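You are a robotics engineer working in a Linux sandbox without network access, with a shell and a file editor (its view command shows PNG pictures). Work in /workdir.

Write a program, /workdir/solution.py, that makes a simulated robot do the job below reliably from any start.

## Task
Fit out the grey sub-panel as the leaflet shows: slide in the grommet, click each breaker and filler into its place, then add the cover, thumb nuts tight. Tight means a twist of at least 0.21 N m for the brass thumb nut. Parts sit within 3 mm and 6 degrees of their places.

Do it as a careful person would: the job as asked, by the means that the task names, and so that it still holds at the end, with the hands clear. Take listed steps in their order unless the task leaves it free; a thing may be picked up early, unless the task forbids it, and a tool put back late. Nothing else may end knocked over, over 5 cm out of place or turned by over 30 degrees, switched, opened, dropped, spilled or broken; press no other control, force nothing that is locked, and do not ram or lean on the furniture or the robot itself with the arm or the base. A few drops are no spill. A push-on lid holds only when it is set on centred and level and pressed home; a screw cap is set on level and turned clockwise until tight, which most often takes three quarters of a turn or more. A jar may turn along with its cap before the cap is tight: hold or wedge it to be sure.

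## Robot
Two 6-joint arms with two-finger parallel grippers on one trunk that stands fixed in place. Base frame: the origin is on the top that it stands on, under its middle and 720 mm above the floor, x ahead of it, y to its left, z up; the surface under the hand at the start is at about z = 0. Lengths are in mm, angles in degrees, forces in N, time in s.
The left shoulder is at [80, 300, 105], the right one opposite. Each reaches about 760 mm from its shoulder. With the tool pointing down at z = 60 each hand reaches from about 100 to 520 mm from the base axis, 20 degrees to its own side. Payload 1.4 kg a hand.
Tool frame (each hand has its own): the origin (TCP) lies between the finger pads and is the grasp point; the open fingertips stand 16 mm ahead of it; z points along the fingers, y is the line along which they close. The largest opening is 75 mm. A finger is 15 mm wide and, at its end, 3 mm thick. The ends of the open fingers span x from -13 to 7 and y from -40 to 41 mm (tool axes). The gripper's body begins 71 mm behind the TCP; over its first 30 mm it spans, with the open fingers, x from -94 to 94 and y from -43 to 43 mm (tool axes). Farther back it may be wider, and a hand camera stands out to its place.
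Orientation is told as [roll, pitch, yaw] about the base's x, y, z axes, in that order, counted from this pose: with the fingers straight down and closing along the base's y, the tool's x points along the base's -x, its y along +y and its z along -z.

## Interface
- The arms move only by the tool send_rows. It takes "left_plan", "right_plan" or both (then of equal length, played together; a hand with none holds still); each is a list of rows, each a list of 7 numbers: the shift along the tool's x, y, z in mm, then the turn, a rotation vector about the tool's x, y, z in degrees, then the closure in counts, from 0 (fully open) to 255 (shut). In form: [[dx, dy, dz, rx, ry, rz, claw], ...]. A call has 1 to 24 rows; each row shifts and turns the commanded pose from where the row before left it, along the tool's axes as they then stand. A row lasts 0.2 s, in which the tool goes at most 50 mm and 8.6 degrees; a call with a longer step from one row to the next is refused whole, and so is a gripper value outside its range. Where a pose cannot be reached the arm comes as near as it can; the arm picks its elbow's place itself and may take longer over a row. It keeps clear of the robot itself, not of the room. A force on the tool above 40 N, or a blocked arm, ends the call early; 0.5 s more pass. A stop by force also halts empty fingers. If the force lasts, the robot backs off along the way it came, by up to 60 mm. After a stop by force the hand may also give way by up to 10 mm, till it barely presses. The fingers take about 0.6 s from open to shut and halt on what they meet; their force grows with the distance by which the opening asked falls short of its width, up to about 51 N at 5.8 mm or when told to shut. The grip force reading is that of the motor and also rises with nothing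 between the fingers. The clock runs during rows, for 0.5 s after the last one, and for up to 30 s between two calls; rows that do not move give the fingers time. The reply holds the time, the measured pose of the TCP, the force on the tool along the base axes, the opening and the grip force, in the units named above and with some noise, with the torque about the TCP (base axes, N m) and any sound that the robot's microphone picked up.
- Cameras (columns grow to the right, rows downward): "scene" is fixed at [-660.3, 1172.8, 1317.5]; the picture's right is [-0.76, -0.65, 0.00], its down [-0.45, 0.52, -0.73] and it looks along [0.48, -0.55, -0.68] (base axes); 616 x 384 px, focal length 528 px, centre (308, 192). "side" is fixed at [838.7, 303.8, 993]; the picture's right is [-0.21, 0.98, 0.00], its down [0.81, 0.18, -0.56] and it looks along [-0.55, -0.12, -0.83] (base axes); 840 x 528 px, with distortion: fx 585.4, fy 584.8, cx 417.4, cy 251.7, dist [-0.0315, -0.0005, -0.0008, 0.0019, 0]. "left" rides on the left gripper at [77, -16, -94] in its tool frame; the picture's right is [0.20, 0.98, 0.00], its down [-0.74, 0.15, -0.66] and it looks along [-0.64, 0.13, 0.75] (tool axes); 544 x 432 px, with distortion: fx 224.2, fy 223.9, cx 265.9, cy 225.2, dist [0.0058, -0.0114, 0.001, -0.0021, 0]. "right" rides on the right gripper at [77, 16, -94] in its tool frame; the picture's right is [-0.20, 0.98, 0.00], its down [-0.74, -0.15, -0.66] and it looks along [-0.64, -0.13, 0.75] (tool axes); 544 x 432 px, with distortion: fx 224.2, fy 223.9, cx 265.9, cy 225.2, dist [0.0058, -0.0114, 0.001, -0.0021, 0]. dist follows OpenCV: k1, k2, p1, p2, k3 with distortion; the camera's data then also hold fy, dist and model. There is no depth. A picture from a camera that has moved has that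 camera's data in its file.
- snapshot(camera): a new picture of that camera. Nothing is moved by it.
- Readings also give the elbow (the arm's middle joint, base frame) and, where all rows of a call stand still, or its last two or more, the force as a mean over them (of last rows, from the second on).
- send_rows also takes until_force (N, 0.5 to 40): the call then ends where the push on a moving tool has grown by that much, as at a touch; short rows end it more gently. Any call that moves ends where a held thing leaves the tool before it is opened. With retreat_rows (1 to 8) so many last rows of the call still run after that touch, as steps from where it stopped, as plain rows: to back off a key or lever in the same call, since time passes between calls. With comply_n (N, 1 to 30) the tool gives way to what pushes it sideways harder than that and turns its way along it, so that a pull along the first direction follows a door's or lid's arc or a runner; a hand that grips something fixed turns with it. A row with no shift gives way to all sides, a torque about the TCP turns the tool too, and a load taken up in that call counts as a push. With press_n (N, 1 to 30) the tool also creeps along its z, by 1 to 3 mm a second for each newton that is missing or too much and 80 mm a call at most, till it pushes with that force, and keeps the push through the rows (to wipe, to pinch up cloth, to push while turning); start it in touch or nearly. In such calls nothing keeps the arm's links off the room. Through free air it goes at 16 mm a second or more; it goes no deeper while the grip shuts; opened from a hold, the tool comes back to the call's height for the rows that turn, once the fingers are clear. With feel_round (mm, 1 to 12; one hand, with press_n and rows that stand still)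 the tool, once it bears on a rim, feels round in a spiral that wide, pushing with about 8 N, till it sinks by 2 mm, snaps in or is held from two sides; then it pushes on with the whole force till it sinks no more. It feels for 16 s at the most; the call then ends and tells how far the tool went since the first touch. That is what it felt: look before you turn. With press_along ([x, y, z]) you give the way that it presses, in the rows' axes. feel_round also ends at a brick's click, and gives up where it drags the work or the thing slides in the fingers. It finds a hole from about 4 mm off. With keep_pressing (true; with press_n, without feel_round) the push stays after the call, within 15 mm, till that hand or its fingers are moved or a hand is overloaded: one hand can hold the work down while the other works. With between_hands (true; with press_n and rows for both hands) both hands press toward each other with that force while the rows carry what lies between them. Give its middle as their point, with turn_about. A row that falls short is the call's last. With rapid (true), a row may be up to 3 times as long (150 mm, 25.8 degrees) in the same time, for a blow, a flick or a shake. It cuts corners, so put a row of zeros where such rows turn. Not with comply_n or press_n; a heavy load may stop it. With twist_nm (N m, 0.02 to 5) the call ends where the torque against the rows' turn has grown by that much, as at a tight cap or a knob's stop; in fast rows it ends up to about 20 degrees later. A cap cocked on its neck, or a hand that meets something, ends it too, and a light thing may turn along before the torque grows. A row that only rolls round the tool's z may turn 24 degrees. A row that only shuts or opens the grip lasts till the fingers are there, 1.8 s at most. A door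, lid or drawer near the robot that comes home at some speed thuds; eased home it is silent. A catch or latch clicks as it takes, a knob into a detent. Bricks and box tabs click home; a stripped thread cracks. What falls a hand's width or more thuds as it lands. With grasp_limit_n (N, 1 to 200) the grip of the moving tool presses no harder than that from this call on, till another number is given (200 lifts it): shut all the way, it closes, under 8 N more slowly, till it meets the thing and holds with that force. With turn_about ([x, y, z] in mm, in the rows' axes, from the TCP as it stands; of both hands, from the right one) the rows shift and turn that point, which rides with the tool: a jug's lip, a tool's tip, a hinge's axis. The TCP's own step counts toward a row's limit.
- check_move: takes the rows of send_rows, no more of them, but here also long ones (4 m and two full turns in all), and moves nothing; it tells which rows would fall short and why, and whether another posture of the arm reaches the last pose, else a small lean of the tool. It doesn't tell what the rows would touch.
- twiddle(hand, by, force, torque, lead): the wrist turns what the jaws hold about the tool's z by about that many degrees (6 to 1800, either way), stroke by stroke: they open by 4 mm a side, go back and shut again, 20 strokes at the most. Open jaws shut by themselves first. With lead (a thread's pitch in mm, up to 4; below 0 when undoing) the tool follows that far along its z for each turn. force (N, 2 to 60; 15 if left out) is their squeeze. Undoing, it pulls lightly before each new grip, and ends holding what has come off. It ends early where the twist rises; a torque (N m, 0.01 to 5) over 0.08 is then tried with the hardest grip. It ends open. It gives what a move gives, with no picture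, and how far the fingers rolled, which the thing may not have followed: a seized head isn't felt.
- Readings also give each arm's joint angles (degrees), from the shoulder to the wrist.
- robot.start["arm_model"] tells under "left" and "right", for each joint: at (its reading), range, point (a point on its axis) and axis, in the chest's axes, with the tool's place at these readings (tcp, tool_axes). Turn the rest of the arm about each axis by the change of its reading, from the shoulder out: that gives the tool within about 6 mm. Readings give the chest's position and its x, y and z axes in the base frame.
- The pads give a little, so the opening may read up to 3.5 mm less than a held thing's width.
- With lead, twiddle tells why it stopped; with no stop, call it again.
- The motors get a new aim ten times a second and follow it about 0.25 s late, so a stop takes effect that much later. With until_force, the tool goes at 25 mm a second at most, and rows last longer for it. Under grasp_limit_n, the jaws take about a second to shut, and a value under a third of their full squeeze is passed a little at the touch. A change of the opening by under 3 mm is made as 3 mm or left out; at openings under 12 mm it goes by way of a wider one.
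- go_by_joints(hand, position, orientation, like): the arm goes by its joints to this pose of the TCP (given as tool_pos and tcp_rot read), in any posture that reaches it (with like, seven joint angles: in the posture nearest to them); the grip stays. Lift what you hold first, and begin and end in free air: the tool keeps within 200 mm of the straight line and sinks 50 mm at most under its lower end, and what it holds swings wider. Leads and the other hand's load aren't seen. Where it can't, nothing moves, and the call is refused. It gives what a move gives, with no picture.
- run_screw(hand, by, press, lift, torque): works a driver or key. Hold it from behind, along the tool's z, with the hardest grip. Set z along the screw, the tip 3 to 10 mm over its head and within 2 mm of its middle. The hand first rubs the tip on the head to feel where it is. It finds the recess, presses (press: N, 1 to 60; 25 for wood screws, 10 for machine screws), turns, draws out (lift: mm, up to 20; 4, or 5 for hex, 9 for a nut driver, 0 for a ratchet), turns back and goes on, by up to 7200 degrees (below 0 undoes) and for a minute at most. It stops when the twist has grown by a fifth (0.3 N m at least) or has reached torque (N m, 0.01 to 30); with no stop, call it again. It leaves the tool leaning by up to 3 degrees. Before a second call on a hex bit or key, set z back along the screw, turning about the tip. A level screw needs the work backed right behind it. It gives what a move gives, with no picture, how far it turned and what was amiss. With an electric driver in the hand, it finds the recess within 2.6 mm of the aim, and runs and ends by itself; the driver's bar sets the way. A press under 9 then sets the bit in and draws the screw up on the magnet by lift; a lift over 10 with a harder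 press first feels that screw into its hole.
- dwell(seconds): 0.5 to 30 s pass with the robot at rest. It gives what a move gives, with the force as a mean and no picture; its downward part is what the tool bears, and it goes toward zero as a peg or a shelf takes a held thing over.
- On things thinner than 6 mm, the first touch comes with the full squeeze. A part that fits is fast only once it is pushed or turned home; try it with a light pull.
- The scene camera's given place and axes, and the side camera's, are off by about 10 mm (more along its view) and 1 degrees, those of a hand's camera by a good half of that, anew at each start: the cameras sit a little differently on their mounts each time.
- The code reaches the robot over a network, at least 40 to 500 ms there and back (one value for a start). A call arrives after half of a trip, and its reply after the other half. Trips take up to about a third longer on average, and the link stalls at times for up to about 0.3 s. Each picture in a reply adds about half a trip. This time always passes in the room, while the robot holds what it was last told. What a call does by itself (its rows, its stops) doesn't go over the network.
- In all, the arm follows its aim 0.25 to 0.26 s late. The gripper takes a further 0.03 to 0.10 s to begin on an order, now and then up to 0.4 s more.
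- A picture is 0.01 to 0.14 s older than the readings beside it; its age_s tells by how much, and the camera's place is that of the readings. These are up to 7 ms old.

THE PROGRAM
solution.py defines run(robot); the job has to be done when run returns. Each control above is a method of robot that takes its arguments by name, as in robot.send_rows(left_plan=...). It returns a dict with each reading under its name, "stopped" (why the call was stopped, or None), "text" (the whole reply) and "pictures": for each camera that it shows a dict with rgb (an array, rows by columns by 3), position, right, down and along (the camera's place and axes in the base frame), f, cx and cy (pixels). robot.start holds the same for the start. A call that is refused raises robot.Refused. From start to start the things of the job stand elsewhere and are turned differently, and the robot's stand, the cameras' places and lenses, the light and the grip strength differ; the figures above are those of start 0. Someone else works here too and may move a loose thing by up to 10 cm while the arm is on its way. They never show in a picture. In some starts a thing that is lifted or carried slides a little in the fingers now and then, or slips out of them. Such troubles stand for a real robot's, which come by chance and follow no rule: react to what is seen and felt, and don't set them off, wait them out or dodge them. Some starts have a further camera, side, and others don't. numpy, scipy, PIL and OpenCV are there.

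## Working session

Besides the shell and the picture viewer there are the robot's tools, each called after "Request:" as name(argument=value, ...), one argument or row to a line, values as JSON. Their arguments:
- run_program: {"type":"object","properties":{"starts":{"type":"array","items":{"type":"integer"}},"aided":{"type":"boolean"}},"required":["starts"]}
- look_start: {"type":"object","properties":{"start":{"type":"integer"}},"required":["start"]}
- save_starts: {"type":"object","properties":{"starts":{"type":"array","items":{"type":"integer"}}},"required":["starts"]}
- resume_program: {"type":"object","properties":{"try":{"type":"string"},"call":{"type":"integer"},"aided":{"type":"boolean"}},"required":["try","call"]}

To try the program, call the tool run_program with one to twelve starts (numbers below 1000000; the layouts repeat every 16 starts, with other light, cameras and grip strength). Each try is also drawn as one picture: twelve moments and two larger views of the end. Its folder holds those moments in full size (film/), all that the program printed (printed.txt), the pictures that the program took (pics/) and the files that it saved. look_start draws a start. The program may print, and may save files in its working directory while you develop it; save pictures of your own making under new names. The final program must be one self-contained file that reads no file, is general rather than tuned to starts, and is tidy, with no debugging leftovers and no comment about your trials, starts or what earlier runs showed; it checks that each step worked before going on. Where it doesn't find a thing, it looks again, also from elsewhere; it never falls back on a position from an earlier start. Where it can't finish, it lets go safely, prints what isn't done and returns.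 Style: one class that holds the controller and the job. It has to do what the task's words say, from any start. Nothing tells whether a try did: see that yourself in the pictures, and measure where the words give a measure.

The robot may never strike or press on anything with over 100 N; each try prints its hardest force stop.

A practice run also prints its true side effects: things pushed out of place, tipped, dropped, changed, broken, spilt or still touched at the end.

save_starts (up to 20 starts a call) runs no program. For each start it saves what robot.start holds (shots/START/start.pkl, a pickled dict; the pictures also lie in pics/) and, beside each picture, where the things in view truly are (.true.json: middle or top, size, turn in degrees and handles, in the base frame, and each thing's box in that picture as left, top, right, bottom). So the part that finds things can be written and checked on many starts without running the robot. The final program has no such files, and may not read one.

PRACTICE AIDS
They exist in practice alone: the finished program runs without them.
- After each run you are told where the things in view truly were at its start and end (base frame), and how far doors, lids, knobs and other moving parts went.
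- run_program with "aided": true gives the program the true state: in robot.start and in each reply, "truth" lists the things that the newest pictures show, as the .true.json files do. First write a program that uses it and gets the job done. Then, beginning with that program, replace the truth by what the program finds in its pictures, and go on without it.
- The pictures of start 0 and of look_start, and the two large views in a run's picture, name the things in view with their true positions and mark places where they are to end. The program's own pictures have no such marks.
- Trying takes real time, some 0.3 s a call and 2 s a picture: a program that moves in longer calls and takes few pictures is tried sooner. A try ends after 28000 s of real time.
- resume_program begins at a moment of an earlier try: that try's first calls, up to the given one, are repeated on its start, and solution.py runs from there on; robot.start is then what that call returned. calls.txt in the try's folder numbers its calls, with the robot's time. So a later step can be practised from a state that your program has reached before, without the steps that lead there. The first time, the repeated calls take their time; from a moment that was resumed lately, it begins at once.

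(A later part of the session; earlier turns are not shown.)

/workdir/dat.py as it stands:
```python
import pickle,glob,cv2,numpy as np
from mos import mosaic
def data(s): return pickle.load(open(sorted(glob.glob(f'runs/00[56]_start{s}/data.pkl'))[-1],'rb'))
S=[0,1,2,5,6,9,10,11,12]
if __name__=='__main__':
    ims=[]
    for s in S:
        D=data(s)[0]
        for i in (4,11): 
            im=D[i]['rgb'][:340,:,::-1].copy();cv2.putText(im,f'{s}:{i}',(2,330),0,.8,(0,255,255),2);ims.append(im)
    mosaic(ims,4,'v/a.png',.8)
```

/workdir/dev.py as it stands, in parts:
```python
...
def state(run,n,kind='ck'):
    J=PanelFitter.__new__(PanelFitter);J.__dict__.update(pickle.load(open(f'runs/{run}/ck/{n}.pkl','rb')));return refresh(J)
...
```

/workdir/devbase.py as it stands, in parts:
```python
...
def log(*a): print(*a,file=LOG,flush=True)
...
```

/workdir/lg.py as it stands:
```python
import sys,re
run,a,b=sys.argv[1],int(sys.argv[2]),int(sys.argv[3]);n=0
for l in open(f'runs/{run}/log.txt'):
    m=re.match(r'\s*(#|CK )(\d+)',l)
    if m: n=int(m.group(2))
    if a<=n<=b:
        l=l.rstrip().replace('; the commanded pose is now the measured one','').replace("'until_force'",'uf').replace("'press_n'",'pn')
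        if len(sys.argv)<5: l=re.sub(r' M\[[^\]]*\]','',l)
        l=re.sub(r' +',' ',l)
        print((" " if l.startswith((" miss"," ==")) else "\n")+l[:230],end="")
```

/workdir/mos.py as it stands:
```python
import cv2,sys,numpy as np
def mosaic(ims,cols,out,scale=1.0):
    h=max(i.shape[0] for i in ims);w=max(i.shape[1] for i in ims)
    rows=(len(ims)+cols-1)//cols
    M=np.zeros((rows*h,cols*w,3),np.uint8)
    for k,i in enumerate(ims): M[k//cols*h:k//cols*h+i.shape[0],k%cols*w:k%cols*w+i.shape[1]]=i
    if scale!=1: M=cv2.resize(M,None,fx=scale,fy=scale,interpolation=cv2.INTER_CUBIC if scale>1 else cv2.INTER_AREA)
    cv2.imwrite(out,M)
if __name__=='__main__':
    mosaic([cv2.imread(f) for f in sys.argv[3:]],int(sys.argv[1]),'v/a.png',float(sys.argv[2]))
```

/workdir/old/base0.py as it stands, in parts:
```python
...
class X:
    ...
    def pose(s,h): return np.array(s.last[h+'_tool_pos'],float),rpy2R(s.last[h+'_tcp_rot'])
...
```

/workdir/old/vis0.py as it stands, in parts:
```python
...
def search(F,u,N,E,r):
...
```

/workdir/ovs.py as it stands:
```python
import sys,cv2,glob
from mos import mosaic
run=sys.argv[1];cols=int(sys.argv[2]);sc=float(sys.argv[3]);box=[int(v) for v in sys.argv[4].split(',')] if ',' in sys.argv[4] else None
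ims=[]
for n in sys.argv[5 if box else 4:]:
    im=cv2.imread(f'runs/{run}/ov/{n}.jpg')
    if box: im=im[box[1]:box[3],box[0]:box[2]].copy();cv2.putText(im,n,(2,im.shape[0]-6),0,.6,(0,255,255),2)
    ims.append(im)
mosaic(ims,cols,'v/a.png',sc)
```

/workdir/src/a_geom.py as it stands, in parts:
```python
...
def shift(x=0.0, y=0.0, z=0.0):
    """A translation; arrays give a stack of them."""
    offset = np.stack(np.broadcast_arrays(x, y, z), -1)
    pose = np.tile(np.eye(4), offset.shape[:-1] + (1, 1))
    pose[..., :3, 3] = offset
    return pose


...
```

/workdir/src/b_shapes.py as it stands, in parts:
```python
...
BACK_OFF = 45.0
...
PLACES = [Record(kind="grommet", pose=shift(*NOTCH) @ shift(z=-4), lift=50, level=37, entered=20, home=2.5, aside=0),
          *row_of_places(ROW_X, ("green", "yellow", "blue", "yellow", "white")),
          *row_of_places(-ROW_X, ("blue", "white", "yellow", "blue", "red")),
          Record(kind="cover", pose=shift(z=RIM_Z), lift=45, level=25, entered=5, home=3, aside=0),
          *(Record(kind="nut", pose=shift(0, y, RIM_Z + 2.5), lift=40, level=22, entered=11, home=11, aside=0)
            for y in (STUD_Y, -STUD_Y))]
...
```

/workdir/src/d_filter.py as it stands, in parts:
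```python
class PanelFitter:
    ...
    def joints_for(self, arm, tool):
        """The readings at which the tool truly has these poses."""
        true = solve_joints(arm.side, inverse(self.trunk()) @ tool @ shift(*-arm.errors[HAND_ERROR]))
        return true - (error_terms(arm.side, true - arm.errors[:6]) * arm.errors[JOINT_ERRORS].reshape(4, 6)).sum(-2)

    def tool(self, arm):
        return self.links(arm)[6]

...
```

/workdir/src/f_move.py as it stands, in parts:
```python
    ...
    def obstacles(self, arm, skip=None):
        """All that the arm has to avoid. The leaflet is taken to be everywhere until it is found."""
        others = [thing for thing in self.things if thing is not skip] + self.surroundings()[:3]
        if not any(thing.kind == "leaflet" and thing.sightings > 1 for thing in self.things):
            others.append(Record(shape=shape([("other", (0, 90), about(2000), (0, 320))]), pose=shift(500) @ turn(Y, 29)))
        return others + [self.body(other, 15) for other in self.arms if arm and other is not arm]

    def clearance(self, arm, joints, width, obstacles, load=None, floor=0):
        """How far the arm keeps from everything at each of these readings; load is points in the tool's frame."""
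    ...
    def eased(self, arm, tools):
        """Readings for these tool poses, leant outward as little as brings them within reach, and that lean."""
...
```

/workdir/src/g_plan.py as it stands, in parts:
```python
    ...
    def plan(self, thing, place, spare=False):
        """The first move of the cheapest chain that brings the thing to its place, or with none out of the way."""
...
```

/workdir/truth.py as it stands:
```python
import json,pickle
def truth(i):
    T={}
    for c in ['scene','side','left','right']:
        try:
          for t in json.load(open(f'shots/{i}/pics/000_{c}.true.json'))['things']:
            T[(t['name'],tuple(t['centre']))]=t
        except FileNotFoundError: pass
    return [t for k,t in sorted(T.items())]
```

```bash
cd /workdir; python3 lg.py 025_start12 1536 1553; echo; python3 lg.py 025_start0 664 677; echo;  python3 lg.py 025_start4 150 195 | cut -c1-170
```

```text
 #1536 l 5 t3190 F[0.0, -0.7, -0.4] w57.2  miss [-0.5 1.5 -2.1 0.3 0.1 0. ]
 #1537 l 13 t3194 F[-0.1, -1.4, 0.6] w57.2
 #1538 look l pan24:0.66/0.9 lea65:0.91/2.1 LOAD True 0.44>0.92 [-0.3 0.5 0.8]
 #1539 l 7 {uf: 15} t3198 F[-0.1, 0.6, -0.7] w57.2  miss [ 1.7 -0.3 1.8 -0.5 -0.1 -0.3]
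 #1540 look l pan24:0.49/0.7! lea65:0.98/2.7 LOAD True 0.98>1.00 [-0. -0. -0.]
 #1541 l 2 t3200 F[2.0, -3.2, 2.0] w57.2  miss [-0.2 -1.4 -4. 0. 0.3 0. ]
 #1542 l 2 t3201 F[-0.7, 0.6, -0.9] w57.2  miss [ 0.1 -0.2 -0.7 0. 0.3 0.1]  == settle [-0.1 -0.2 10.3 0. 0.3 0.1]
 #1543 l 6 {pn: 4} t3203 F[-0.3, -2.4, 2.2] w57.2  == press [ 0.2 -1.2 6.2 -0.8 -0.1 0.1]
 #1544 l 14 {pn: 3} t3206 F[1.5, -4.1, 7.4] w57.2  == press [-0.9 -2.1 4.4 -1.7 -0.1 -0. ]
 #1545 l 5 {pn: 12} t3208 F[-1.0, -1.3, 9.0] w57.2  == press [-0.2 -1.3 3.3 -1.3 -0.1 0.1]
 #1546 l 8 {pn: 30} t3211 F[1.5, -1.0, 21.1] w57.2 heard: snap  == press [-0.5 -1.5 -2.3 -2.1 -0.5 0.1]
 #1547 l 5 {pn: 2} t3212 F[-2.2, 4.3, 10.5] w57.2  == press [-0.4 -1.5 -1.6 -1. -0. 0.1]
 #1548 l 3 t3214 F[-2.2, 2.6, 5.7] w68.0
 #1549 l 7 t3216 F[-0.2, 0.3, -0.6] w68.0  miss [ 1.2 1. -23.4 2.5 0.4 0.1]
 #1550 look l PLACED white ('0.90', array([0.5, 0.1, 0.6, 0.1, 0. , 0.2])) match 0.95
CK 1550 advance 8 yellow missing [] t3216 cpu 544
TAKE yellow151 right tilt 45 w 58 at [ 334. -458. 12. 90. -0. -44.] -> [ 302. -401. 0. 0. 0. 126.] last False cost 25
 #1551 l 22 t3223 F[0.9, 1.5, 1.2] w75.2 heard: pop
 #1552 r 23 t3228 F[0.0, 0.3, -0.6] w75.2
 #1553 look r pan24:0.54/1.9 yel151:0.61/0.5 red44:0.66/0.7 blu63:0.35/0.4! lea65:0.84/3.7

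 #664 l 7 {uf: 15} t1191 F[0.4, -0.8, -0.8] w57.4  miss [-0.1 2.1 -0.4 0.2 0. 0.3]
 #665 look l pan5:0.55/0.6 LOAD True 0.89>0.87 [-0. -0. 0.]
 #666 l 2 t1192 F[1.9, -1.2, -0.8] w57.4  miss [-0.8 -0.1 -0. 0.3 0.2 0.3]
 #667 l 2 t1193 F[0.4, -1.1, -1.1] w57.4  miss [-0.2 0.4 -0.5 -0.3 0.2 -0.2]  == settle [-0.3 0.2 10.5 -0.3 0.2 -0.2]
 #668 l 6 {pn: 4} t1195 F[0.4, -1.4, 3.8] w57.4  == press [-0.4 0.4 4.6 -0.6 -0.1 -0.2]
 #669 l 5 {pn: 12} t1196 F[0.8, -1.0, 8.5] w57.4  == press [-0.3 0.4 3.1 -0.5 -0.7 -0.1]
 #670 l 8 {pn: 30} t1199 F[-0.9, -0.4, 25.4] w57.4  == press [-0.3 0.5 -1.6 -0.6 -0.8 -0. ]
 #671 l 14 {pn: 30} t1202 F[-3.8, 0.3, 29.3] w57.4  == press [-1.5 2. -4.6 0.1 -0.3 -0. ]
 #672 l 3 {uf: 8} t1203 F[-2.5, 0.6, 34.3] w57.4  miss [-0.7 0.4 7.4 0.1 0.1 -0. ]
 #673 l 3 {uf: 8} t1204 F[0.0, 0.3, 3.2] w57.4 heard: snap stopped in row 3 (left hand): the force on the tool passed its limit at 41 N (the readings are from after the stop)  miss [ 1.7 -1.9 12.3 -0.7 -0.7 -0.1]
 #674 l 5 {pn: 2} t1206 F[-1.4, 1.4, 2.9] w57.4  == press [ 0.1 0. -0.9 -0.6 -1. -0.1]
 #675 l 3 t1207 F[-0.2, 0.0, 0.6] w68.4
 #676 l 7 t1209 F[-1.0, -0.5, -1.6] w68.4  miss [-1.7 1.5 -6.1 1. 0.8 0.1]
 #677 look l PLACED blue ('0.89', array([-0.6, 0.3, 0.6, -2.3, -0.1, 0.1])) match 0.80
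CK 677 advance 10 red missing [] t1209 cpu 129
TAKE red53 right tilt 42 w 58 at [ 240. -403. 25. 90. 0. -157.] -> [ 206. -88. 0. 0. 0. -139.] last False cost 20

 #150 l 2 t297 F[0.1, 0.3, 0.2] w13.3  miss [-0.4 0.8 -2.3 0.4 0. -0.1]
 #151 l 2 t298 F[0.4, 0.5, 0.1] w13.3  miss [-0.3 -0.5 -0.9 -0.3 0.2 -0.1]
 #152 l 2 t299 F[0.0, 0.5, -0.4] w13.3  miss [-0.6 -0.5 0. -0.1 -0.2 -0.1]  == settle [-2.6 -1.1 37. -0.1 -0.2 -0.1]
 #153 l 13 {pn: 4} t303 F[0.2, -1.2, 4.3] w13.3  == press [-1.6 -1.4 33.3 -0.9 -0.5 0.1]
 #154 l 14 {pn: 3} t306 F[0.1, -1.6, 4.6] w13.3  == press [-2.1 -2. 33.4 -1.3 -0.2 0.1]
 #155 l 5 {pn: 2} t308 F[-0.6, -1.0, 3.7] w13.3  == press [-2. -1.9 33.3 -1.2 -0.2 0.1]
 #156 l 2 {uf: 25} t310 F[-1.1, 0.6, -1.2] w13.3  miss [-0. 1.3 -7.6 0.5 0.2 -0. ]
 #157 look l LOAD True 0.76>0.76 [-0. -0. -0.]
 #158 l 2 {uf: 15} t311 F[0.0, 1.2, -1.6] w13.3  miss [-0. -0.4 -1.8 0.2 -0.1 0.2]
 #159 look l pan4:0.61/1.4 yel7:0.57/0.2 LOAD True 0.72>0.75 [-0. 0. 0.]
 #160 l 2 t313 F[0.6, -1.0, -0.6] w13.3  miss [-0.6 -0.1 -1.7 0.5 0.1 0.1]
 #161 l 2 t314 F[0.0, -0.5, 0.1] w13.3  miss [ 0.2 0.3 0.5 0. -0.1 0.1]  == settle [ 0.2 2. 37.5 0. -0.1 0.1]
 #162 l 13 {pn: 4} t318 F[0.7, -1.6, 5.4] w13.3  == press [ 0.5 2.5 28.9 -0.5 -0.2 0.2]
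 #163 l 14 {pn: 3} t322 F[-0.7, -1.9, 5.5] w13.3  == press [ 0.5 2.4 29.2 -1.5 -0. 0.1]
 #164 l 5 {pn: 2} t323 F[-1.4, 1.1, 4.7] w13.3  == press [ 0.2 2.2 29.2 -1.5 -0. 0. ]
 #165 l 3 {uf: 25} t325 F[-0.2, 0.0, -0.5] w13.3  miss [ 0.8 1.3 -10. 0.9 0.2 0.1]
 #166 look l LOAD True 0.74>0.71 [-0. 0. 0.]
 #167 l 2 {uf: 15} t327 F[-0.5, 0.1, -2.3] w13.3  miss [ 1.6 0.1 -0.1 0.1 -0.3 -0. ]
 #168 look l pan4:0.64/1.4 yel7:0.37/0.6! yel11:0.97/0.4 lea10:1.00/3.8 LOAD True 1.00>0.96 [-0. 0. -0.]
 #169 l 2 t330 F[0.4, 0.1, 1.0] w13.3  miss [-0.3 -0.5 -0.9 0.2 -0.3 -0.3]
 #170 l 2 t331 F[-0.6, -0.8, -0.5] w13.3  miss [-0.5 -0.1 -0.9 0. 0.1 0. ]
 #171 l 2 t332 F[-0.4, 0.5, -1.1] w13.3  miss [ 0.3 0.2 -0.9 0. 0.1 0.1]
 #172 l 2 t333 F[-0.4, -0.2, -0.7] w13.3  miss [-0.5 -0.2 -0.6 0. 0.1 0. ]  == settle [-3.2 -0.1 36.4 0. 0.1 0. ]
 #173 l 13 {pn: 4} t337 F[0.1, -2.8, 3.4] w13.3  == press [-2.6 -0.3 33. -0.9 -0.3 0.1]
 #174 l 14 {pn: 3} t340 F[1.2, -1.3, 5.6] w13.3  == press [-3.5 -0.3 33.4 -1.4 -0. 0.1]
 #175 l 5 {pn: 2} t342 F[0.4, -1.0, 4.9] w13.3  == press [-3.2 -0.2 33.3 -1.4 -0. 0.1]
 #176 l 2 {uf: 25} t344 F[0.4, 1.5, -0.7] w13.3  miss [ 0.2 0.9 -7.6 0.7 0.2 -0. ]
 #177 look l LOAD True 0.77>0.78 [-0. 0. -0.]
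 #178 l 2 {uf: 15} t345 F[0.0, 2.0, -0.3] w13.3  miss [-0.2 -0. -1. 0.2 -0.3 -0.4]
 #179 look l pan4:0.63/0.6 yel7:0.51/0.7 lea10:1.00/0.5 LOAD True 0.59>0.62 [-0. 0. 0.]
 #180 l 2 t347 F[-0.8, 1.5, -0.1] w13.3  miss [-0.1 -0.4 0.1 0.3 -0.2 -0.1]  == settle [ 2.3 -0.7 37.1 0.3 -0.2 -0.1]
 #181 l 13 {pn: 4} t351 F[0.5, -1.0, 5.1] w13.3  == press [ 3.1 -1.6 32.7 -0.3 -0.3 -0.1]
 #182 l 14 {pn: 3} t354 F[0.9, -0.8, 5.0] w13.3  == press [ 2.7 -1.7 33. -1. 0.3 0.1]
 #183 l 5 {pn: 2} t356 F[-1.1, 0.9, 3.2] w13.3  == press [ 2.8 -1.6 32.9 -1. 0.3 0.1]
 #184 l 2 {uf: 25} t358 F[-0.7, 2.4, -0.8] w13.3  miss [ 0.6 0.2 -8.2 0.7 0. 0. ]
 #185 look l LOAD True 0.97>0.93 [-0. 0. 0.]
 #186 l 2 {uf: 15} t360 F[0.5, -0.7, -0.3] w13.3  miss [ 1.2 0.1 -0.9 0.4 -0.2 0.1]
 #187 look l pan4:0.62/0.9 yel7:0.38/0.5! yel11:0.91/0.4 lea10:0.97/4.2 LOAD True 0.85>0.85 [0. 0. 0.]
 #188 l 2 t362 F[0.8, -0.4, 0.7] w13.3  miss [-0.4 0.6 0.2 0.4 -0.1 0.2]  == settle [-0.9 -0.1 37.2 0.4 -0.1 0.2]
 #189 l 13 {pn: 4} t366 F[0.1, -1.8, 4.5] w13.3  == press [ 0.3 -0.3 28.5 -0.2 -0.5 -0. ]
 #190 l 14 {pn: 3} t369 F[-0.5, -0.8, 5.0] w13.3  == press [-0.2 -0.6 28.7 -0.8 -0.2 -0.1]
 #191 l 5 {pn: 2} t371 F[1.0, -0.1, 4.7] w13.3  == press [-0.3 -0.6 28.6 -0.7 -0.3 -0.2]
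 #192 l 3 {uf: 25} t373 F[-0.1, 0.8, -1.1] w13.3  miss [-0.4 1.5 -9.5 1. 0.3 0.1]
 #193 look l LOAD True 0.57>0.50 [0. 0. 0.]
ERR the grommet does not go in
CK 193 tidy t373 cpu 34
 #194 l 3 {uf: 25} t375 F[0.3, -0.1, -1.7] w13.3  miss [-0.8 1. -1.9 0.4 0.3 -0.1]
 #195 look l LOAD True 0.72>0.83 [-0. -0. 0.]
```

```bash
cd /workdir; cat > t46.py <<'E'
import sys,re
for run in sys.argv[2:]:
    print('==',run);kind=None;line=''
    for l in open(f'runs/{run}/log.txt'):
        if l.startswith('TAKE'):
            if line and re.match(sys.argv[1],kind): print(line)
            kind=l.split()[1];line=' '.join(l.split()[1:5])+':' if 'last True' in l else ''
        m=re.search(r'== (\w+) \[(.*)\]',l)
        if m and line:
            v=[float(x) for x in m.group(2).split()]
            if m.group(1)=='settle': line+=' |';k=0
            else:
                k+=1
                line+=' %.1f,%.1f,%.0f'%tuple(v[:3]) if k==1 else '>%.0f'%v[2]
        if 'snap' in l and line and 'heard' in l: line+='*'
    if line and re.match(sys.argv[1],kind): print(line)
E
python3 t46.py grom 025_start{0,2,4,7,9,11,12} 020_start5;  python3 t46.py "nut|cov" 025_start{0,2,7} 
```

```text
== 025_start0
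grommet52 left tilt 0: | 0.7,-0.7,32>6>2>2
== 025_start2
grommet58 left tilt 0: | 0.2,-0.4,30>8>-0>-0
== 025_start4
grommet50 left tilt 10: | 1.3,0.1,14>13>13 | 0.4,-0.2,6>5>5 | -1.0,1.3,29>30>30 | -1.6,-1.6,34>34>34 | 1.3,-2.1,4>3>3 | -1.1,2.8,33>29>29 | 1.7,2.9,29>29>29 | -1.6,-1.4,33>33>33 | 0.5,2.5,29>29>29 | -2.6,-0.3,33>33>33 | 3.1,-1.6,33>33>33 | 0.3,-0.3,28>29>29
grommet89 left tilt 10: | -0.4,0.4,30>30>30 | 1.8,-1.0,13>13>13 | 1.2,-1.7,8>7>7 | 0.2,-1.8,1>1>1
== 025_start7
grommet69 left tilt 10: | 0.0,0.7,11>11>11 | 0.2,-1.3,32>30>30 | -0.8,-0.2,11>11>11 | 1.0,0.9,30>30>30 | 1.9,-1.3,36>30>30 | -0.8,0.8,30>30>30 | -1.7,-1.2,36>30>30 | -0.1,3.1,30>30>30 | 1.3,0.6,17>15>15 | -0.6,0.0,14>13>13 | -3.3,1.2,37>30>30 | -0.5,-3.0,32>30>30
grommet74 left tilt 0: | -0.1,-0.3,30>30>30 | 0.4,2.0,30>30>30 | -1.8,0.0,35>30>30 | 1.6,-0.2,30>10>0>1
== 025_start9
grommet92 right tilt 0: | 0.5,-0.3,31>10>0>1
== 025_start11
grommet45 right tilt 0: | 0.3,-0.0,9>3>3 | -0.4,0.6,32>32>32 | -0.6,-1.3,33>33>33 | 0.1,-0.7,8>3>3 | 0.4,1.1,33>33>33 | 3.0,-0.6,37>37>37 | -0.2,1.9,33>33>33 | -2.0,-0.4,37>33>33 | 2.2,-2.0,37>37>37 | 0.5,0.5,33>33>33 | -2.3,1.3,37>33>33 | 2.9,1.7,37>37>37
grommet46 right tilt 0: | -0.0,0.0,30>30>30 | 0.5,-1.7,30>30>30 | 0.0,0.6,10>-0>-0
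== 025_start12
grommet89 right tilt 10: | 0.3,0.1,30>30>30 | -0.7,0.3,0>0>0
== 020_start5
grommet61 right tilt 0: | 0.2,-0.4,6>0>0
== 025_start0
cover9 left tilt 0: | -0.5,0.7,1>1>1
nut44 left tilt 0: | 0.5,-0.3,7>7
nut76 left tilt 0: | -1.0,-0.0,19>7>7
== 025_start2
cover25 left tilt 0: | -0.0,0.2,1>0>0
nut74 left tilt 0: | 0.4,0.2,19>7>7
nut75 left tilt 0: | 0.3,-0.2,7>7
== 025_start7
cover65 left tilt 0: | 0.3,0.5,1>1>1
nut71 left tilt 0: | 0.5,-0.6,7>7
nut94 left tilt 0: | 1.1,-0.5,7>7
```

```bash
cd /workdir; python3 t46.py "gree|yel|blu|whi|red" 025_start{0,2,4,7,11,12} | cut -c1-200
```

```text
== 025_start0
green58 left tilt 0: | 0.4,-1.4,4>2*>-3>-2
yellow60 left tilt 0: | 0.6,-0.5,4>3*>-2>-1
blue61 left tilt 0: | 0.6,2.1,5>4*>-1>-0
yellow63 left tilt 0: | 0.3,-0.3,5>4>3*>-2>-1
white66 left tilt 8: | 0.5,-1.1,5>3*>-2>-2
blue68 left tilt 0: | 0.0,-1.0,5>3*>-3>-1
white70 left tilt 0: | 0.2,-0.7,5>3*>-4>-1
yellow72 left tilt 0: | 0.0,0.9,4>3>-2>-5>-0 | -0.4,0.7,4>3*>-2>-1
blue74 left tilt 0: | -0.4,0.4,5>3>-2>-5*>-1
red75 left tilt 8: | 0.3,-1.3,5>4*>-1>-1
== 025_start2
green60 left tilt 0: | 0.0,-0.8,4>2*>-3>-2
yellow61 left tilt 0: | 0.6,0.2,6>4>2*>-2>-1
blue13 left tilt 0: | 0.3,1.1,4>3*>-2>-1
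yellow63 left tilt 0: | 0.1,-0.4,4>2*>-3>-2
white64 left tilt 8: | -0.0,-0.4,5>4>4*>-2>-0
blue67 left tilt 0: | -0.3,-0.5,4>3*>-4>-1
white68 left tilt 0: | -0.2,-0.0,5>3*>-5>-1
yellow70 left tilt 0: | -0.0,1.6,6>4>3*>-4>-1
blue71 left tilt 0: | 0.3,-1.4,3>1*>-6>-2
red73 left tilt 8: | 0.2,-0.8,4>3*>-4>-1
== 025_start4
green90 right tilt 8: | 0.1,0.8,4>3*>-3>-2
yellow92 left tilt 8: | 0.6,-0.3,6>4>3*>-2>-2
blue94 right tilt 16: | 0.1,0.8,5>4>3*>-2>-1
yellow96 right tilt 16: | 1.8,1.9,6>6>5>1>-1>5 | -0.9,2.4,4>2*>-2>-1
white97 right tilt 16: | -0.2,1.0,5>4*>-2>-1
blue99 right tilt 16: | 0.2,0.6,5>3*>-2>-2
white102 left tilt 0: | 1.1,-0.9,4>3*>-3>-2
yellow107 right tilt 16: | -0.4,1.8,5>3*>-3>-2
blue112 right tilt 16: | 0.0,0.8,5>3*>-2>-1
red114 right tilt 8: | -0.1,0.9,5>3*>-2>-1
== 025_start7
green75 left tilt 16:
green75 left tilt 16: | 3.3,-2.0,6>6>5>1>0>5 | -1.9,1.3,7>7>6>5>3>7 | 0.1,0.6,7>4>4*>-2>-1
yellow77 left tilt 0: | 0.8,-0.4,5>2*>-2>-1
blue79 left tilt 0: | 0.9,-0.3,4>3*>-2>-2
yellow81 left tilt 0: | -0.0,0.4,5>4>0*>-5>-2
white82 left tilt 8: | -0.2,-1.5,4>3*>-2>-1
blue84 left tilt 0: | -0.0,-1.0,5>4*>-3>-1
white85 left tilt 0: | 0.6,-1.0,4>2*>-4>-2
yellow87 left tilt 0: | -0.2,-1.4,5>3*>-3>-1
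blue92 left tilt 0: | -0.1,-0.1,5>3*>-2>-1
red93 left tilt 8: | 0.9,-1.1,5>3*>-2>-1
== 025_start11
green48 right tilt 0: | 0.5,-1.1,4>2*>-3>-2
yellow52 right tilt 0: | -0.3,-0.4,4>2*>-4>-2
blue54 right tilt 0: | 0.2,-0.3,4>2*>-4>-2
yellow58 right tilt 0:
yellow58 right tilt 8:
yellow58 right tilt 8:
== 025_start12
green99 right tilt 0: | 0.6,0.4,5>3*>-3>-1
yellow115 right tilt 8: | 0.3,-0.1,4>2*>-4>-2
blue117 right tilt 0: | 0.2,-0.1,5>2*>-3>-2
yellow139 right tilt 0:
yellow155 right tilt 0: | 0.4,0.6,3>1*>-5>-3
white157 right tilt 8: | 0.4,-0.2,5>3*>-4>-1
blue159 right tilt 16: | 0.3,0.6,5>3*>-4>-1
white161 left tilt 8: | 0.2,-1.2,6>4>3*>-2>-2
yellow162 right tilt 16: | -0.5,1.5,5>4*>-4>-1
```

```bash
cd /workdir; python3 lg.py 025_start4 96 128 m | cut -c1-190; python3 ovs.py 025_start4 2 0.8 $(ls runs/025_start4/ov | sed 's/.jpg//' | sort -n | awk '$1>=104 && $1<=120' | head -4)
```

```text
 #96 l 13 {pn: 4} t210 F[2.0, -2.7, 4.1] M[0.06, 0.02, 0.01] w13.3  == press [-1. 1.3 29.4 -0.2 -0.4 0. ]
 #97 l 14 {pn: 3} t213 F[0.7, -0.8, 4.8] M[0.05, 0.03, 0.0] w13.3  == press [-1. 1.2 29.7 -1.3 0. -0. ]
 #98 l 5 {pn: 2} t215 F[-0.2, 0.4, 3.5] M[0.03, 0.06, -0.02] w13.3  == press [-1.2 1.2 29.7 -1.2 0. -0. ]
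 #99 l 3 {uf: 25} t217 F[-0.7, 0.8, -0.6] M[-0.01, 0.02, 0.04] w13.3  miss [-0.2 2.1 -7.2 0.6 0.2 -0. ]
 #100 look l LOAD True 0.70>0.76 [-0. -0. 0.]
 #101 l 2 {uf: 15} t218 F[-0.9, 1.1, -0.7] M[-0.01, 0.0, 0.0] w13.3  miss [ 0.4 -0.1 -2.4 0.3 -0.1 -0. ]
 #102 look l pan4:0.65/1.1 yel7:0.45/0.2! LOAD True 0.93>0.93 [-0. 0. 0.]
 #103 l 2 t221 F[-0.4, 1.0, -0.5] M[0.02, 0.02, 0.0] w13.3  miss [-0.2 0. 0.9 0.4 -0. -0.1]
 #104 l 2 t222 F[0.0, -0.1, 0.5] M[-0.03, -0.02, 0.0] w13.3  miss [ 0.8 -1.5 -0.8 -0. -0.2 0.1]
 #105 l 2 t223 F[0.7, -2.1, -0.3] M[0.02, -0.01, 0.0] w13.3  miss [-0.1 -0.1 -1.9 0.2 0.4 -0.1]
 #106 l 2 t225 F[0.8, -0.6, -0.1] M[0.02, -0.01, 0.02] w13.3  miss [-0.1 0.3 -1.4 0.1 0.3 -0. ]
 #107 l 2 t226 F[0.7, -0.5, -0.6] M[0.0, 0.03, 0.02] w13.3  miss [-0.2 -0.1 0.3 -0.3 -0.3 -0. ]  == settle [-2.1 -1.4 37.3 -0.3 -0.3 -0. ]
 #108 l 13 {pn: 4} t229 F[1.5, -2.4, 4.8] M[0.09, 0.03, -0.01] w13.3  == press [-1.6 -1.6 33.8 -1. -0.6 0. ]
 #109 l 14 {pn: 3} t233 F[0.5, -2.7, 7.0] M[0.07, 0.03, -0.04] w13.3  == press [-2.2 -2. 34.1 -1.6 -0.5 0.1]
 #110 l 5 {pn: 2} t235 F[-0.3, 0.2, 3.6] M[0.07, 0.03, 0.0] w13.3  == press [-1.8 -1.8 34. -1.6 -0.5 0.1]
 #111 l 2 {uf: 25} t236 F[-1.7, 3.9, -1.7] M[-0.06, 0.04, 0.06] w13.3  miss [-0.2 2.9 -7.5 0.7 0.3 0.1]
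 #112 look l LOAD True 0.85>0.80 [-0. 0. 0.]
 #113 l 2 {uf: 15} t238 F[-0.7, 0.7, -0.8] M[-0.01, 0.04, 0.01] w13.3  miss [-0.4 -0.8 -0.7 0.1 -0.1 0.1]
 #114 look l pan4:0.62/1.1 yel7:0.61/0.9 lea10:1.00/0.4 LOAD True 0.72>0.72 [-0. 0. 0.]
 #115 l 2 t240 F[-0.7, 0.5, 0.0] M[0.01, 0.03, -0.01] w13.3  miss [-0.6 -0.8 1.4 0. -0.1 -0. ]
 #116 l 2 t241 F[0.4, 0.4, -0.8] M[0.02, 0.01, 0.0] w13.3  miss [ 0. -0.4 -0.1 0.1 -0.1 -0. ]  == settle [-0.2 -2.2 36.9 0.1 -0.1 -0. ]
 #117 l 13 {pn: 4} t244 F[0.4, -3.1, 2.9] M[0.33, 0.0, 0.03] w13.3  == press [ 1.3 -2.1 3.8 -0.5 0. -0.1]
 #118 l 5 {pn: 10} t246 F[-0.2, -2.7, 7.9] M[0.56, 0.05, 0.03] w13.3  == press [ 1.5 -2.5 3.2 -0.9 -0.1 -0. ]
 #119 l 5 {pn: 2} t248 F[-0.6, -2.3, 2.8] M[0.46, 0.03, 0.06] w13.3  == press [ 1.4 -2.5 3.2 -1. -0.1 -0. ]
 #120 l 7 {uf: 25} t251 F[-2.2, 3.0, -1.9] M[-0.04, 0.0, 0.05] w13.3  miss [ 1. 3.2 -14.2 1.4 0.7 0.1]
 #121 look l LOAD True 0.52>0.52 [-0. -0. 0.]
 #122 l 2 {uf: 15} t253 F[-1.1, -0.3, -1.0] M[0.0, 0.02, 0.0] w13.3  miss [ 1.6 2.4 1.1 0.1 -0.4 0.1]
 #123 look l pan4:0.64/1.3 yel7:0.50/0.4 lea10:0.99/4.1 LOAD True 0.93>0.79 [-0. 0. 0.]
 #124 l 2 t255 F[0.7, 0.3, -0.6] M[-0.03, -0.02, -0.05] w13.3  miss [ 0.6 -1.2 1.8 -0.1 -0.2 -0.3]
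 #125 l 2 t256 F[0.4, -0.5, -0.6] M[0.05, 0.04, -0.01] w13.3  miss [-0.5 0.8 -1.9 0.3 0. -0.1]
 #126 l 2 t257 F[0.5, -0.2, 0.2] M[0.02, 0.03, 0.03] w13.3  miss [ 0.2 -0.6 0.6 -0.3 -0.2 -0. ]
 #127 l 2 t259 F[0.3, -0.1, -0.3] M[0.0, 0.0, -0.02] w13.3  miss [-0.5 0.6 0.4 0. -0. -0.1]  == settle [-1.1 2.8 37.4 0. -0. -0.1]
 #128 l 13 {pn: 4} t262 F[-0.4, -1.0, 4.5] M[0.09, 0.04, -0.01] w13.3  == press [-1.1 2.8 33.4 -0.9 -0.4 -0. ]
```

View /workdir/v/a.png

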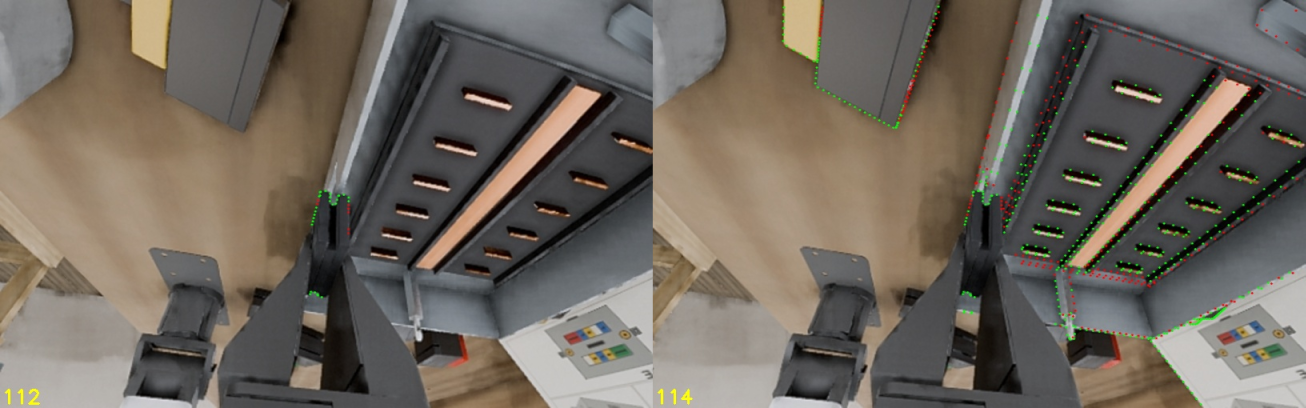

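```bash
cd /workdir; python3 lg.py 025_start11 508 525 | cut -c1-190; echo; python3 lg.py 025_start4 582 588| cut -c1-190; echo; python3 lg.py 025_start7 298 305| cut -c1-190;  python3 lg.py 025_start4 40 62| grep "CK\|TAKE"
```

```text
 #508 look r yel57:0.74/1.2
 #509 r 2 t835 F[-0.4, -0.1, -0.4] w75.0  miss [-0.3 0.4 0.6 -0.1 0.2 0.4]
 #510 r 3 t836 F[1.4, -0.2, 0.1] w57.4
 #511 r 5 t838 F[0.7, 0.2, -1.8] w57.4  miss [-1.6 0.2 -4.6 0.2 0.7 -0.2]
 #512 r 20 t843 F[-0.4, -0.5, -0.8] w57.4
 #513 look r pan8:0.68/0.8 whi36:0.74/0.7 blu38:0.69/0.3 LOAD True 0.26>0.84 [-1.1 -0.3 -0.2]
 #514 r 3 {uf: 15} t845 F[-0.2, -0.6, -0.9] w57.4  miss [ 0. 0.7 0.2 0.2 0.1 -0.1]
 #515 r 2 t846 F[0.6, 0.8, -0.2] w57.4  miss [ 0.7 -1. -0.8 0.1 0.1 -0. ]
 #516 r 4 {pn: 3} t847 F[0.3, 1.1, 4.3] w57.4
 #517 r 3 t849 F[-0.1, -0.6, 0.7] w75.0
 #518 r 7 t850 F[-0.2, 0.8, -0.2] w75.0 right hand out of reach, approached as far as the arm can: row 2 (row 2: the arm would meet the robot's body; short by 5.0 mm and 0.0 degrees)  miss [
 #519 look r pan8:0.72/0.4 yel58:0.66/1.3 whi36:0.69/0.7
CK 519 advance 4 yellow missing [] t850 cpu 78
TAKE yellow58 right tilt 0 w 58 at [ 167. -488. 0. 0. 0. 81.] -> [ 334. -299. 14. 0. 0. -0.] last True cost 8
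ERR no clear way for the right arm
CK 519 tidy t850 cpu 80
 #520 r 3 {uf: 25} t853 F[0.3, -0.1, 0.0] w75.0 right hand out of reach, approached as far as the arm can: row 1 (row 1: the arm would meet the robot's body; short by 11.0 mm and 0.0 degrees
 #521 r 3 {uf: 25} t854 F[0.4, 0.8, 0.0] w75.0 right hand out of reach, approached as far as the arm can: row 1 (row 1: the arm would meet the robot's body; short by 13.0 mm and 0.0 degrees)
 #522 r 3 {uf: 25} t854 F[0.0, -0.3, -0.9] w75.0 right hand out of reach, approached as far as the arm can: row 1 (row 1: the arm would meet the robot's body; short by 13.0 mm and 0.0 degree
CK 522 advance 4 yellow missing [] t854 cpu 80
TAKE yellow58 right tilt 8 w 58 at [ 167. -488. 0. 0. 0. 81.] -> [ 334. -299. 14. 0. 0. -0.] last True cost 10
ERR no clear way for the right arm
CK 522 tidy t854 cpu 82
 #523 r 3 {uf: 25} t857 F[1.1, -0.1, -0.6] w75.0 right hand out of reach, approached as far as the arm can: row 1 (row 1: the arm would meet the robot's body; short by 13.0 mm and 0.0 degree
 #524 r 3 {uf: 25} t858 F[0.4, 0.5, -0.3] w75.0 right hand out of reach, approached as far as the arm can: row 1 (row 1: the arm would meet the robot's body; short by 13.0 mm and 0.0 degrees
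 #525 r 3 {uf: 25} t859 F[0.0, 0.2, -0.9] w75.0 right hand out of reach, approached as far as the arm can: row 1 (row 1: the arm would meet the robot's body; short by 12.0 mm and 0.0 degrees
CK 525 advance 4 yellow missing [] t859 cpu 82
TAKE yellow58 right tilt 8 w 58 at [ 167. -488. 0. 0. 0. 81.] -> [ 334. -299. 14. 0. 0. -0.] last True cost 11
ERR no clear way for the right arm
Traceback (most recent call last):
 File "solution.py", line 1802, in advance
 try: return super().advance(place)
 ~~~~~~~~~~~~~~~^^^^^^^
 File "solution.py", line 1707, in advance
 self.take(move)
 ~~~~~~~~~^^^^^^
 File "solution.py", line 1795, in take
 s.flush();log('TAKE %s%d %s tilt %d w %d at %s -> %s last %s cost %.0f'%(m.thing.kind,m.thing.number,m.arm.name,m.hold.tilt,m.hold.width,pose6(m.thing.pose),pose6(m.pose),m.last,m.cost));re
 ~~~~~~~~~~~~^^^
 File "solution.py", line 1456, in take
 self.travel(arm, self.eased(arm, thing.pose @ hold.tool @ shift(z=-BACK_OFF))[0], hold.opening)
 ~~~~~~~~~~~^^^^^^^^^^^^^^^^^^^^^^^^^^^^^^^^^^^^^^^^^^^^^^^^^^^^^^^^^^^^^^^^^^^^^^^^^^^^^^^^^^^^
 File "solution.py", line 1126, in travel
 reply = self.follow(arm, self.route(arm, goal, max(arm.width, width or 0), blind), pace)
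 ~~~~~~~~~~^^^^^^^^^^^^^^^^^^^^^^^^^^^^^^^^^^^^^^^^^^^^^^
 File "solution.py", line 1114, in route
 raise RuntimeError(f"no clear way for the {arm.name} arm")
RuntimeError: no clear way for the right arm

During handling of the above exception, another exception occurred:

Traceback (most recent call last):
 File "solution.py", line 1833, in run
 if not STATE: J.work()
 ~~~~~~^^
 File "solution.py", line 1739, in work
 self.fill(place)
 ~~~~~~~~~^^^^^^^
 File "solution.py", line 1726, in fill
 self.advance(place)
 ~~~~~~~~~~~~^^^^^^^
 File "solution.py", line 1805, in advance
 if s.robot.errors>MAXERR: raise KeyError('too many')
 ^^^^^^^^^^^^^^^^^^^^^^^^^^
KeyError: 'too many'


 #582 r 2 t1081 F[-0.2, 0.0, -0.5] w75.0  miss [-1.2 -0.3 -1.4 0.1 0.2 0.1]
 #583 r 2 t1082 F[-0.2, 0.1, -0.6] w75.0  miss [-0.3 -0.6 -0.3 0.1 0.2 0.1]
 #584 r 3 t1084 F[-0.3, 0.1, 0.6] w57.4
 #585 r 5 t1085 F[-0.2, -0.7, -1.9] w57.4  miss [-3.4 2.1 -4. 0.4 0.5 -0.1]
ERR no clear way for the right arm
CK 585 tidy t1085 cpu 102
 #586 look r LOAD True 0.08>0.73 [-0.5 0.3 0.8]
 #587 r 22 t1093 F[0.9, -0.8, -1.0] w57.4
 #588 look r blu63:0.79/1.8 LOAD True 0.57>0.69 [ 2.6 -0.8 2. ]


 #298 look l red34:0.57/0.4 whi5:0.78/0.8 gre75:0.85/1.0 yel43:0.93/0.4 whi50:0.94/1.2
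 #299 l 3 t561 F[0.2, 0.4, -0.5] w75.0  miss [ 0.9 1.6 -0.4 -0.1 -0.2 0.1]
 #300 l 5 {uf: 20} t563 F[0.8, -0.9, 0.1] w75.0  miss [ 0.5 0.2 0.6 0.1 -0.1 -0.4]
 #301 look l gre75:0.83/1.5
 #302 l 2 t564 F[-4.3, 5.1, -0.4] w75.0  miss [-0.4 -0. -2.5 0.1 0.3 0.1]
 #303 l 2 t566 F[-0.8, 1.6, 0.0] w75.0  miss [-0.2 -0.3 1.5 -0. 0.2 0.1]
 #304 l 2 t567 F[0.5, 0.0, -0.2] w75.0  miss [-0.5 1.4 -5.2 0.4 0.1 0.1]
ERR the fingers do not get to the green
CK 304 tidy t567 cpu 47
 #305 l 3 {uf: 25} t569 F[-1.6, 0.2, -0.3] w75.0  miss [-1.2 -2.7 3.5 -0.2 -0.3 0. ]
CK 58 advance 0 grommet missing [] t144 cpu 24
TAKE grommet50 left tilt 10 w 14 at [378. 362. 0. 0. 0. 123.] -> [199. -64. 22. 0. 0. -2.] last True cost 11
```

```bash
cd /workdir; cat > t47.py <<'E'
from dev import *
J=state('025_start11',519);a=J.arms[0]
def parts(J,a,j,w):
    out={}
    for i,o in enumerate(J.obstacles(a)):
        out[getattr(o,'kind','box%d'%i)+str(getattr(o,'number',''))]=round(float(J.clearance(a,j[None],w,[o])[0]),1)
    return {k:v for k,v in out.items() if v<25}, J.clearance(a,j[None],w,[])
print(a.joints,J.tool(a)[:3,3],parts(J,a,a.joints,75))
t=[t for t in J.things if t.number==58][0]
m=J.plan(t,PLACES[4]);print(m.hold.tilt,m.cost)
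g=J.eased(a,t.pose@m.hold.tool@shift(z=-BACK_OFF))[0];print(g,parts(J,a,g,75))
g2=J.joints_for(a,t.pose@m.hold.tool);print(g2,parts(J,a,g2,75))
for s in np.linspace(0,1,11): print(round(s,1),parts(J,a,a.joints+s*(g-a.joints),75))
J=state('025_start4',585);a=J.arms[0];print(a.joints,J.tool(a)[:3,3],parts(J,a,a.joints,58))
J=state('025_start7',304);a=J.arms[1];print(a.joints,J.tool(a)[:3,3],parts(J,a,a.joints,75))
E
export OMP_NUM_THREADS=1; python3 t47.py
```

```text
[-108.15   -6.02   60.9   -46.91   44.44  -78.69] [ 152.84 -484.56   42.59] ({'panel8': 8.3, 'cover10': 8.3, 'leaflet21': 8.3, 'nut27': 8.3, 'nut31': 8.3, 'yellow35': 8.3, 'white36': 8.3, 'white37': 8.3, 'blue38': 8.3, 'red42': 8.3, 'blue43': 8.3, 'yellow58': 7.2, 'fixtures': 8.3, 'box13': 8.3, 'box14': 8.3, 'arm': 8.3}, array([8.28]))
8 9.176297893340585
[-56.82 -10.58  33.13 -28.83   4.46  45.22] ({'yellow58': 22.4}, array([40.]))
[-55.84  -6.98  40.61 -40.02   4.38  44.24] ({'panel8': 19.3, 'cover10': 19.3, 'leaflet21': 19.3, 'nut27': 19.3, 'nut31': 19.3, 'yellow35': 19.3, 'white36': 19.3, 'white37': 19.3, 'blue38': 19.3, 'red42': 19.3, 'blue43': 19.3, 'yellow58': 8.5, 'fixtures': 19.3, 'box13': 19.3, 'box14': 19.3, 'arm': 19.3}, array([19.29]))
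0.0 ({'panel8': 8.3, 'cover10': 8.3, 'leaflet21': 8.3, 'nut27': 8.3, 'nut31': 8.3, 'yellow35': 8.3, 'white36': 8.3, 'white37': 8.3, 'blue38': 8.3, 'red42': 8.3, 'blue43': 8.3, 'yellow58': 7.2, 'fixtures': 8.3, 'box13': 8.3, 'box14': 8.3, 'arm': 8.3}, array([8.28]))
0.1 ({'panel8': 9.5, 'cover10': 9.5, 'leaflet21': 9.5, 'nut27': 9.5, 'nut31': 9.5, 'yellow35': 9.5, 'white36': 9.5, 'white37': 9.5, 'blue38': 9.5, 'red42': 9.5, 'blue43': 9.5, 'yellow58': -5.6, 'fixtures': 9.5, 'box13': 9.5, 'box14': 9.5, 'arm': 9.5}, array([9.53]))
0.2 ({'panel8': 13.4, 'cover10': 13.4, 'leaflet21': 13.4, 'nut27': 13.4, 'nut31': 13.4, 'yellow35': 13.4, 'white36': 13.4, 'white37': 13.4, 'blue38': 13.4, 'red42': 13.4, 'blue43': 13.4, 'yellow58': -6.4, 'fixtures': 13.4, 'box13': 13.4, 'box14': 13.4, 'arm': 13.4}, array([13.4]))
0.3 ({'panel8': 9.1, 'cover10': 9.1, 'leaflet21': 9.1, 'nut27': 9.1, 'nut31': 9.1, 'yellow35': 9.1, 'white36': 9.1, 'white37': 9.1, 'blue38': 9.1, 'red42': 9.1, 'blue43': 9.1, 'yellow58': -4.9, 'fixtures': 9.1, 'box13': 9.1, 'box14': 9.1, 'arm': 9.1}, array([9.14]))
0.4 ({'panel8': 7.4, 'cover10': 7.4, 'leaflet21': 7.4, 'nut27': 7.4, 'nut31': 7.4, 'yellow35': 7.4, 'white36': 7.4, 'white37': 7.4, 'blue38': 7.4, 'red42': 7.4, 'blue43': 7.4, 'yellow58': 1.6, 'fixtures': 7.4, 'box13': 7.4, 'box14': 7.4, 'arm': 7.4}, array([7.43]))
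0.5 ({'panel8': 8.8, 'cover10': 8.8, 'leaflet21': 8.8, 'nut27': 8.8, 'nut31': 8.8, 'yellow35': 8.8, 'white36': 8.8, 'white37': 8.8, 'blue38': 8.8, 'red42': 8.8, 'blue43': 8.8, 'yellow58': 7.8, 'fixtures': 8.8, 'box13': 8.8, 'box14': 8.8, 'arm': 8.8}, array([8.78]))
0.6 ({'panel8': 10.1, 'cover10': 10.1, 'leaflet21': 10.1, 'nut27': 10.1, 'nut31': 10.1, 'yellow35': 10.1, 'white36': 10.1, 'white37': 10.1, 'blue38': 10.1, 'red42': 10.1, 'blue43': 10.1, 'yellow58': 10.1, 'fixtures': 10.1, 'box13': 10.1, 'box14': 10.1, 'arm': 10.1}, array([10.08]))
0.7 ({'panel8': 8.8, 'cover10': 8.8, 'leaflet21': 8.8, 'nut27': 8.8, 'nut31': 8.8, 'yellow35': 8.8, 'white36': 8.8, 'white37': 8.8, 'blue38': 8.8, 'red42': 8.8, 'blue43': 8.8, 'yellow58': 8.8, 'fixtures': 8.8, 'box13': 8.8, 'box14': 8.8, 'arm': 8.8}, array([8.75]))
0.8 ({'panel8': 16.3, 'cover10': 16.3, 'leaflet21': 16.3, 'nut27': 16.3, 'nut31': 16.3, 'yellow35': 16.3, 'white36': 16.3, 'white37': 16.3, 'blue38': 16.3, 'red42': 16.3, 'blue43': 16.3, 'yellow58': 11.5, 'fixtures': 14.7, 'box13': 16.3, 'box14': 16.3, 'arm': 16.3}, array([16.25]))
0.9 ({'yellow58': 9.8}, array([40.]))
1.0 ({'yellow58': 22.4}, array([40.]))
[-30.25 -14.32  49.32 -50.12  42.6   64.6 ] [ 298.64 -353.62   50.55] ({}, array([35.02]))
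[-53.02  57.41 -50.27 -16.72 -11.87 -41.41] [ 349.42 -116.85   30.42] ({'panel4': 13.5, 'white5': 13.5, 'yellow6': 13.5, 'blue7': 13.5, 'blue22': 13.5, 'red34': 13.5, 'leaflet35': 13.5, 'yellow43': 13.5, 'white50': 13.5, 'cover65': 13.5, 'nut66': 13.5, 'nut71': 13.5, 'yellow72': 13.5, 'blue73': 13.5, 'green75': 7.8, 'fixtures': 13.5, 'box16': 13.5, 'box17': 13.5, 'arm': 13.5}, array([13.5]))
```

```bash
cd /workdir; python3 ovs.py 025_start9 3 0.6 $(ls runs/025_start9/ov | sed 's/.jpg//' | sort -n | awk '$1>=208' | head -9)
```

```text
(no output)
```

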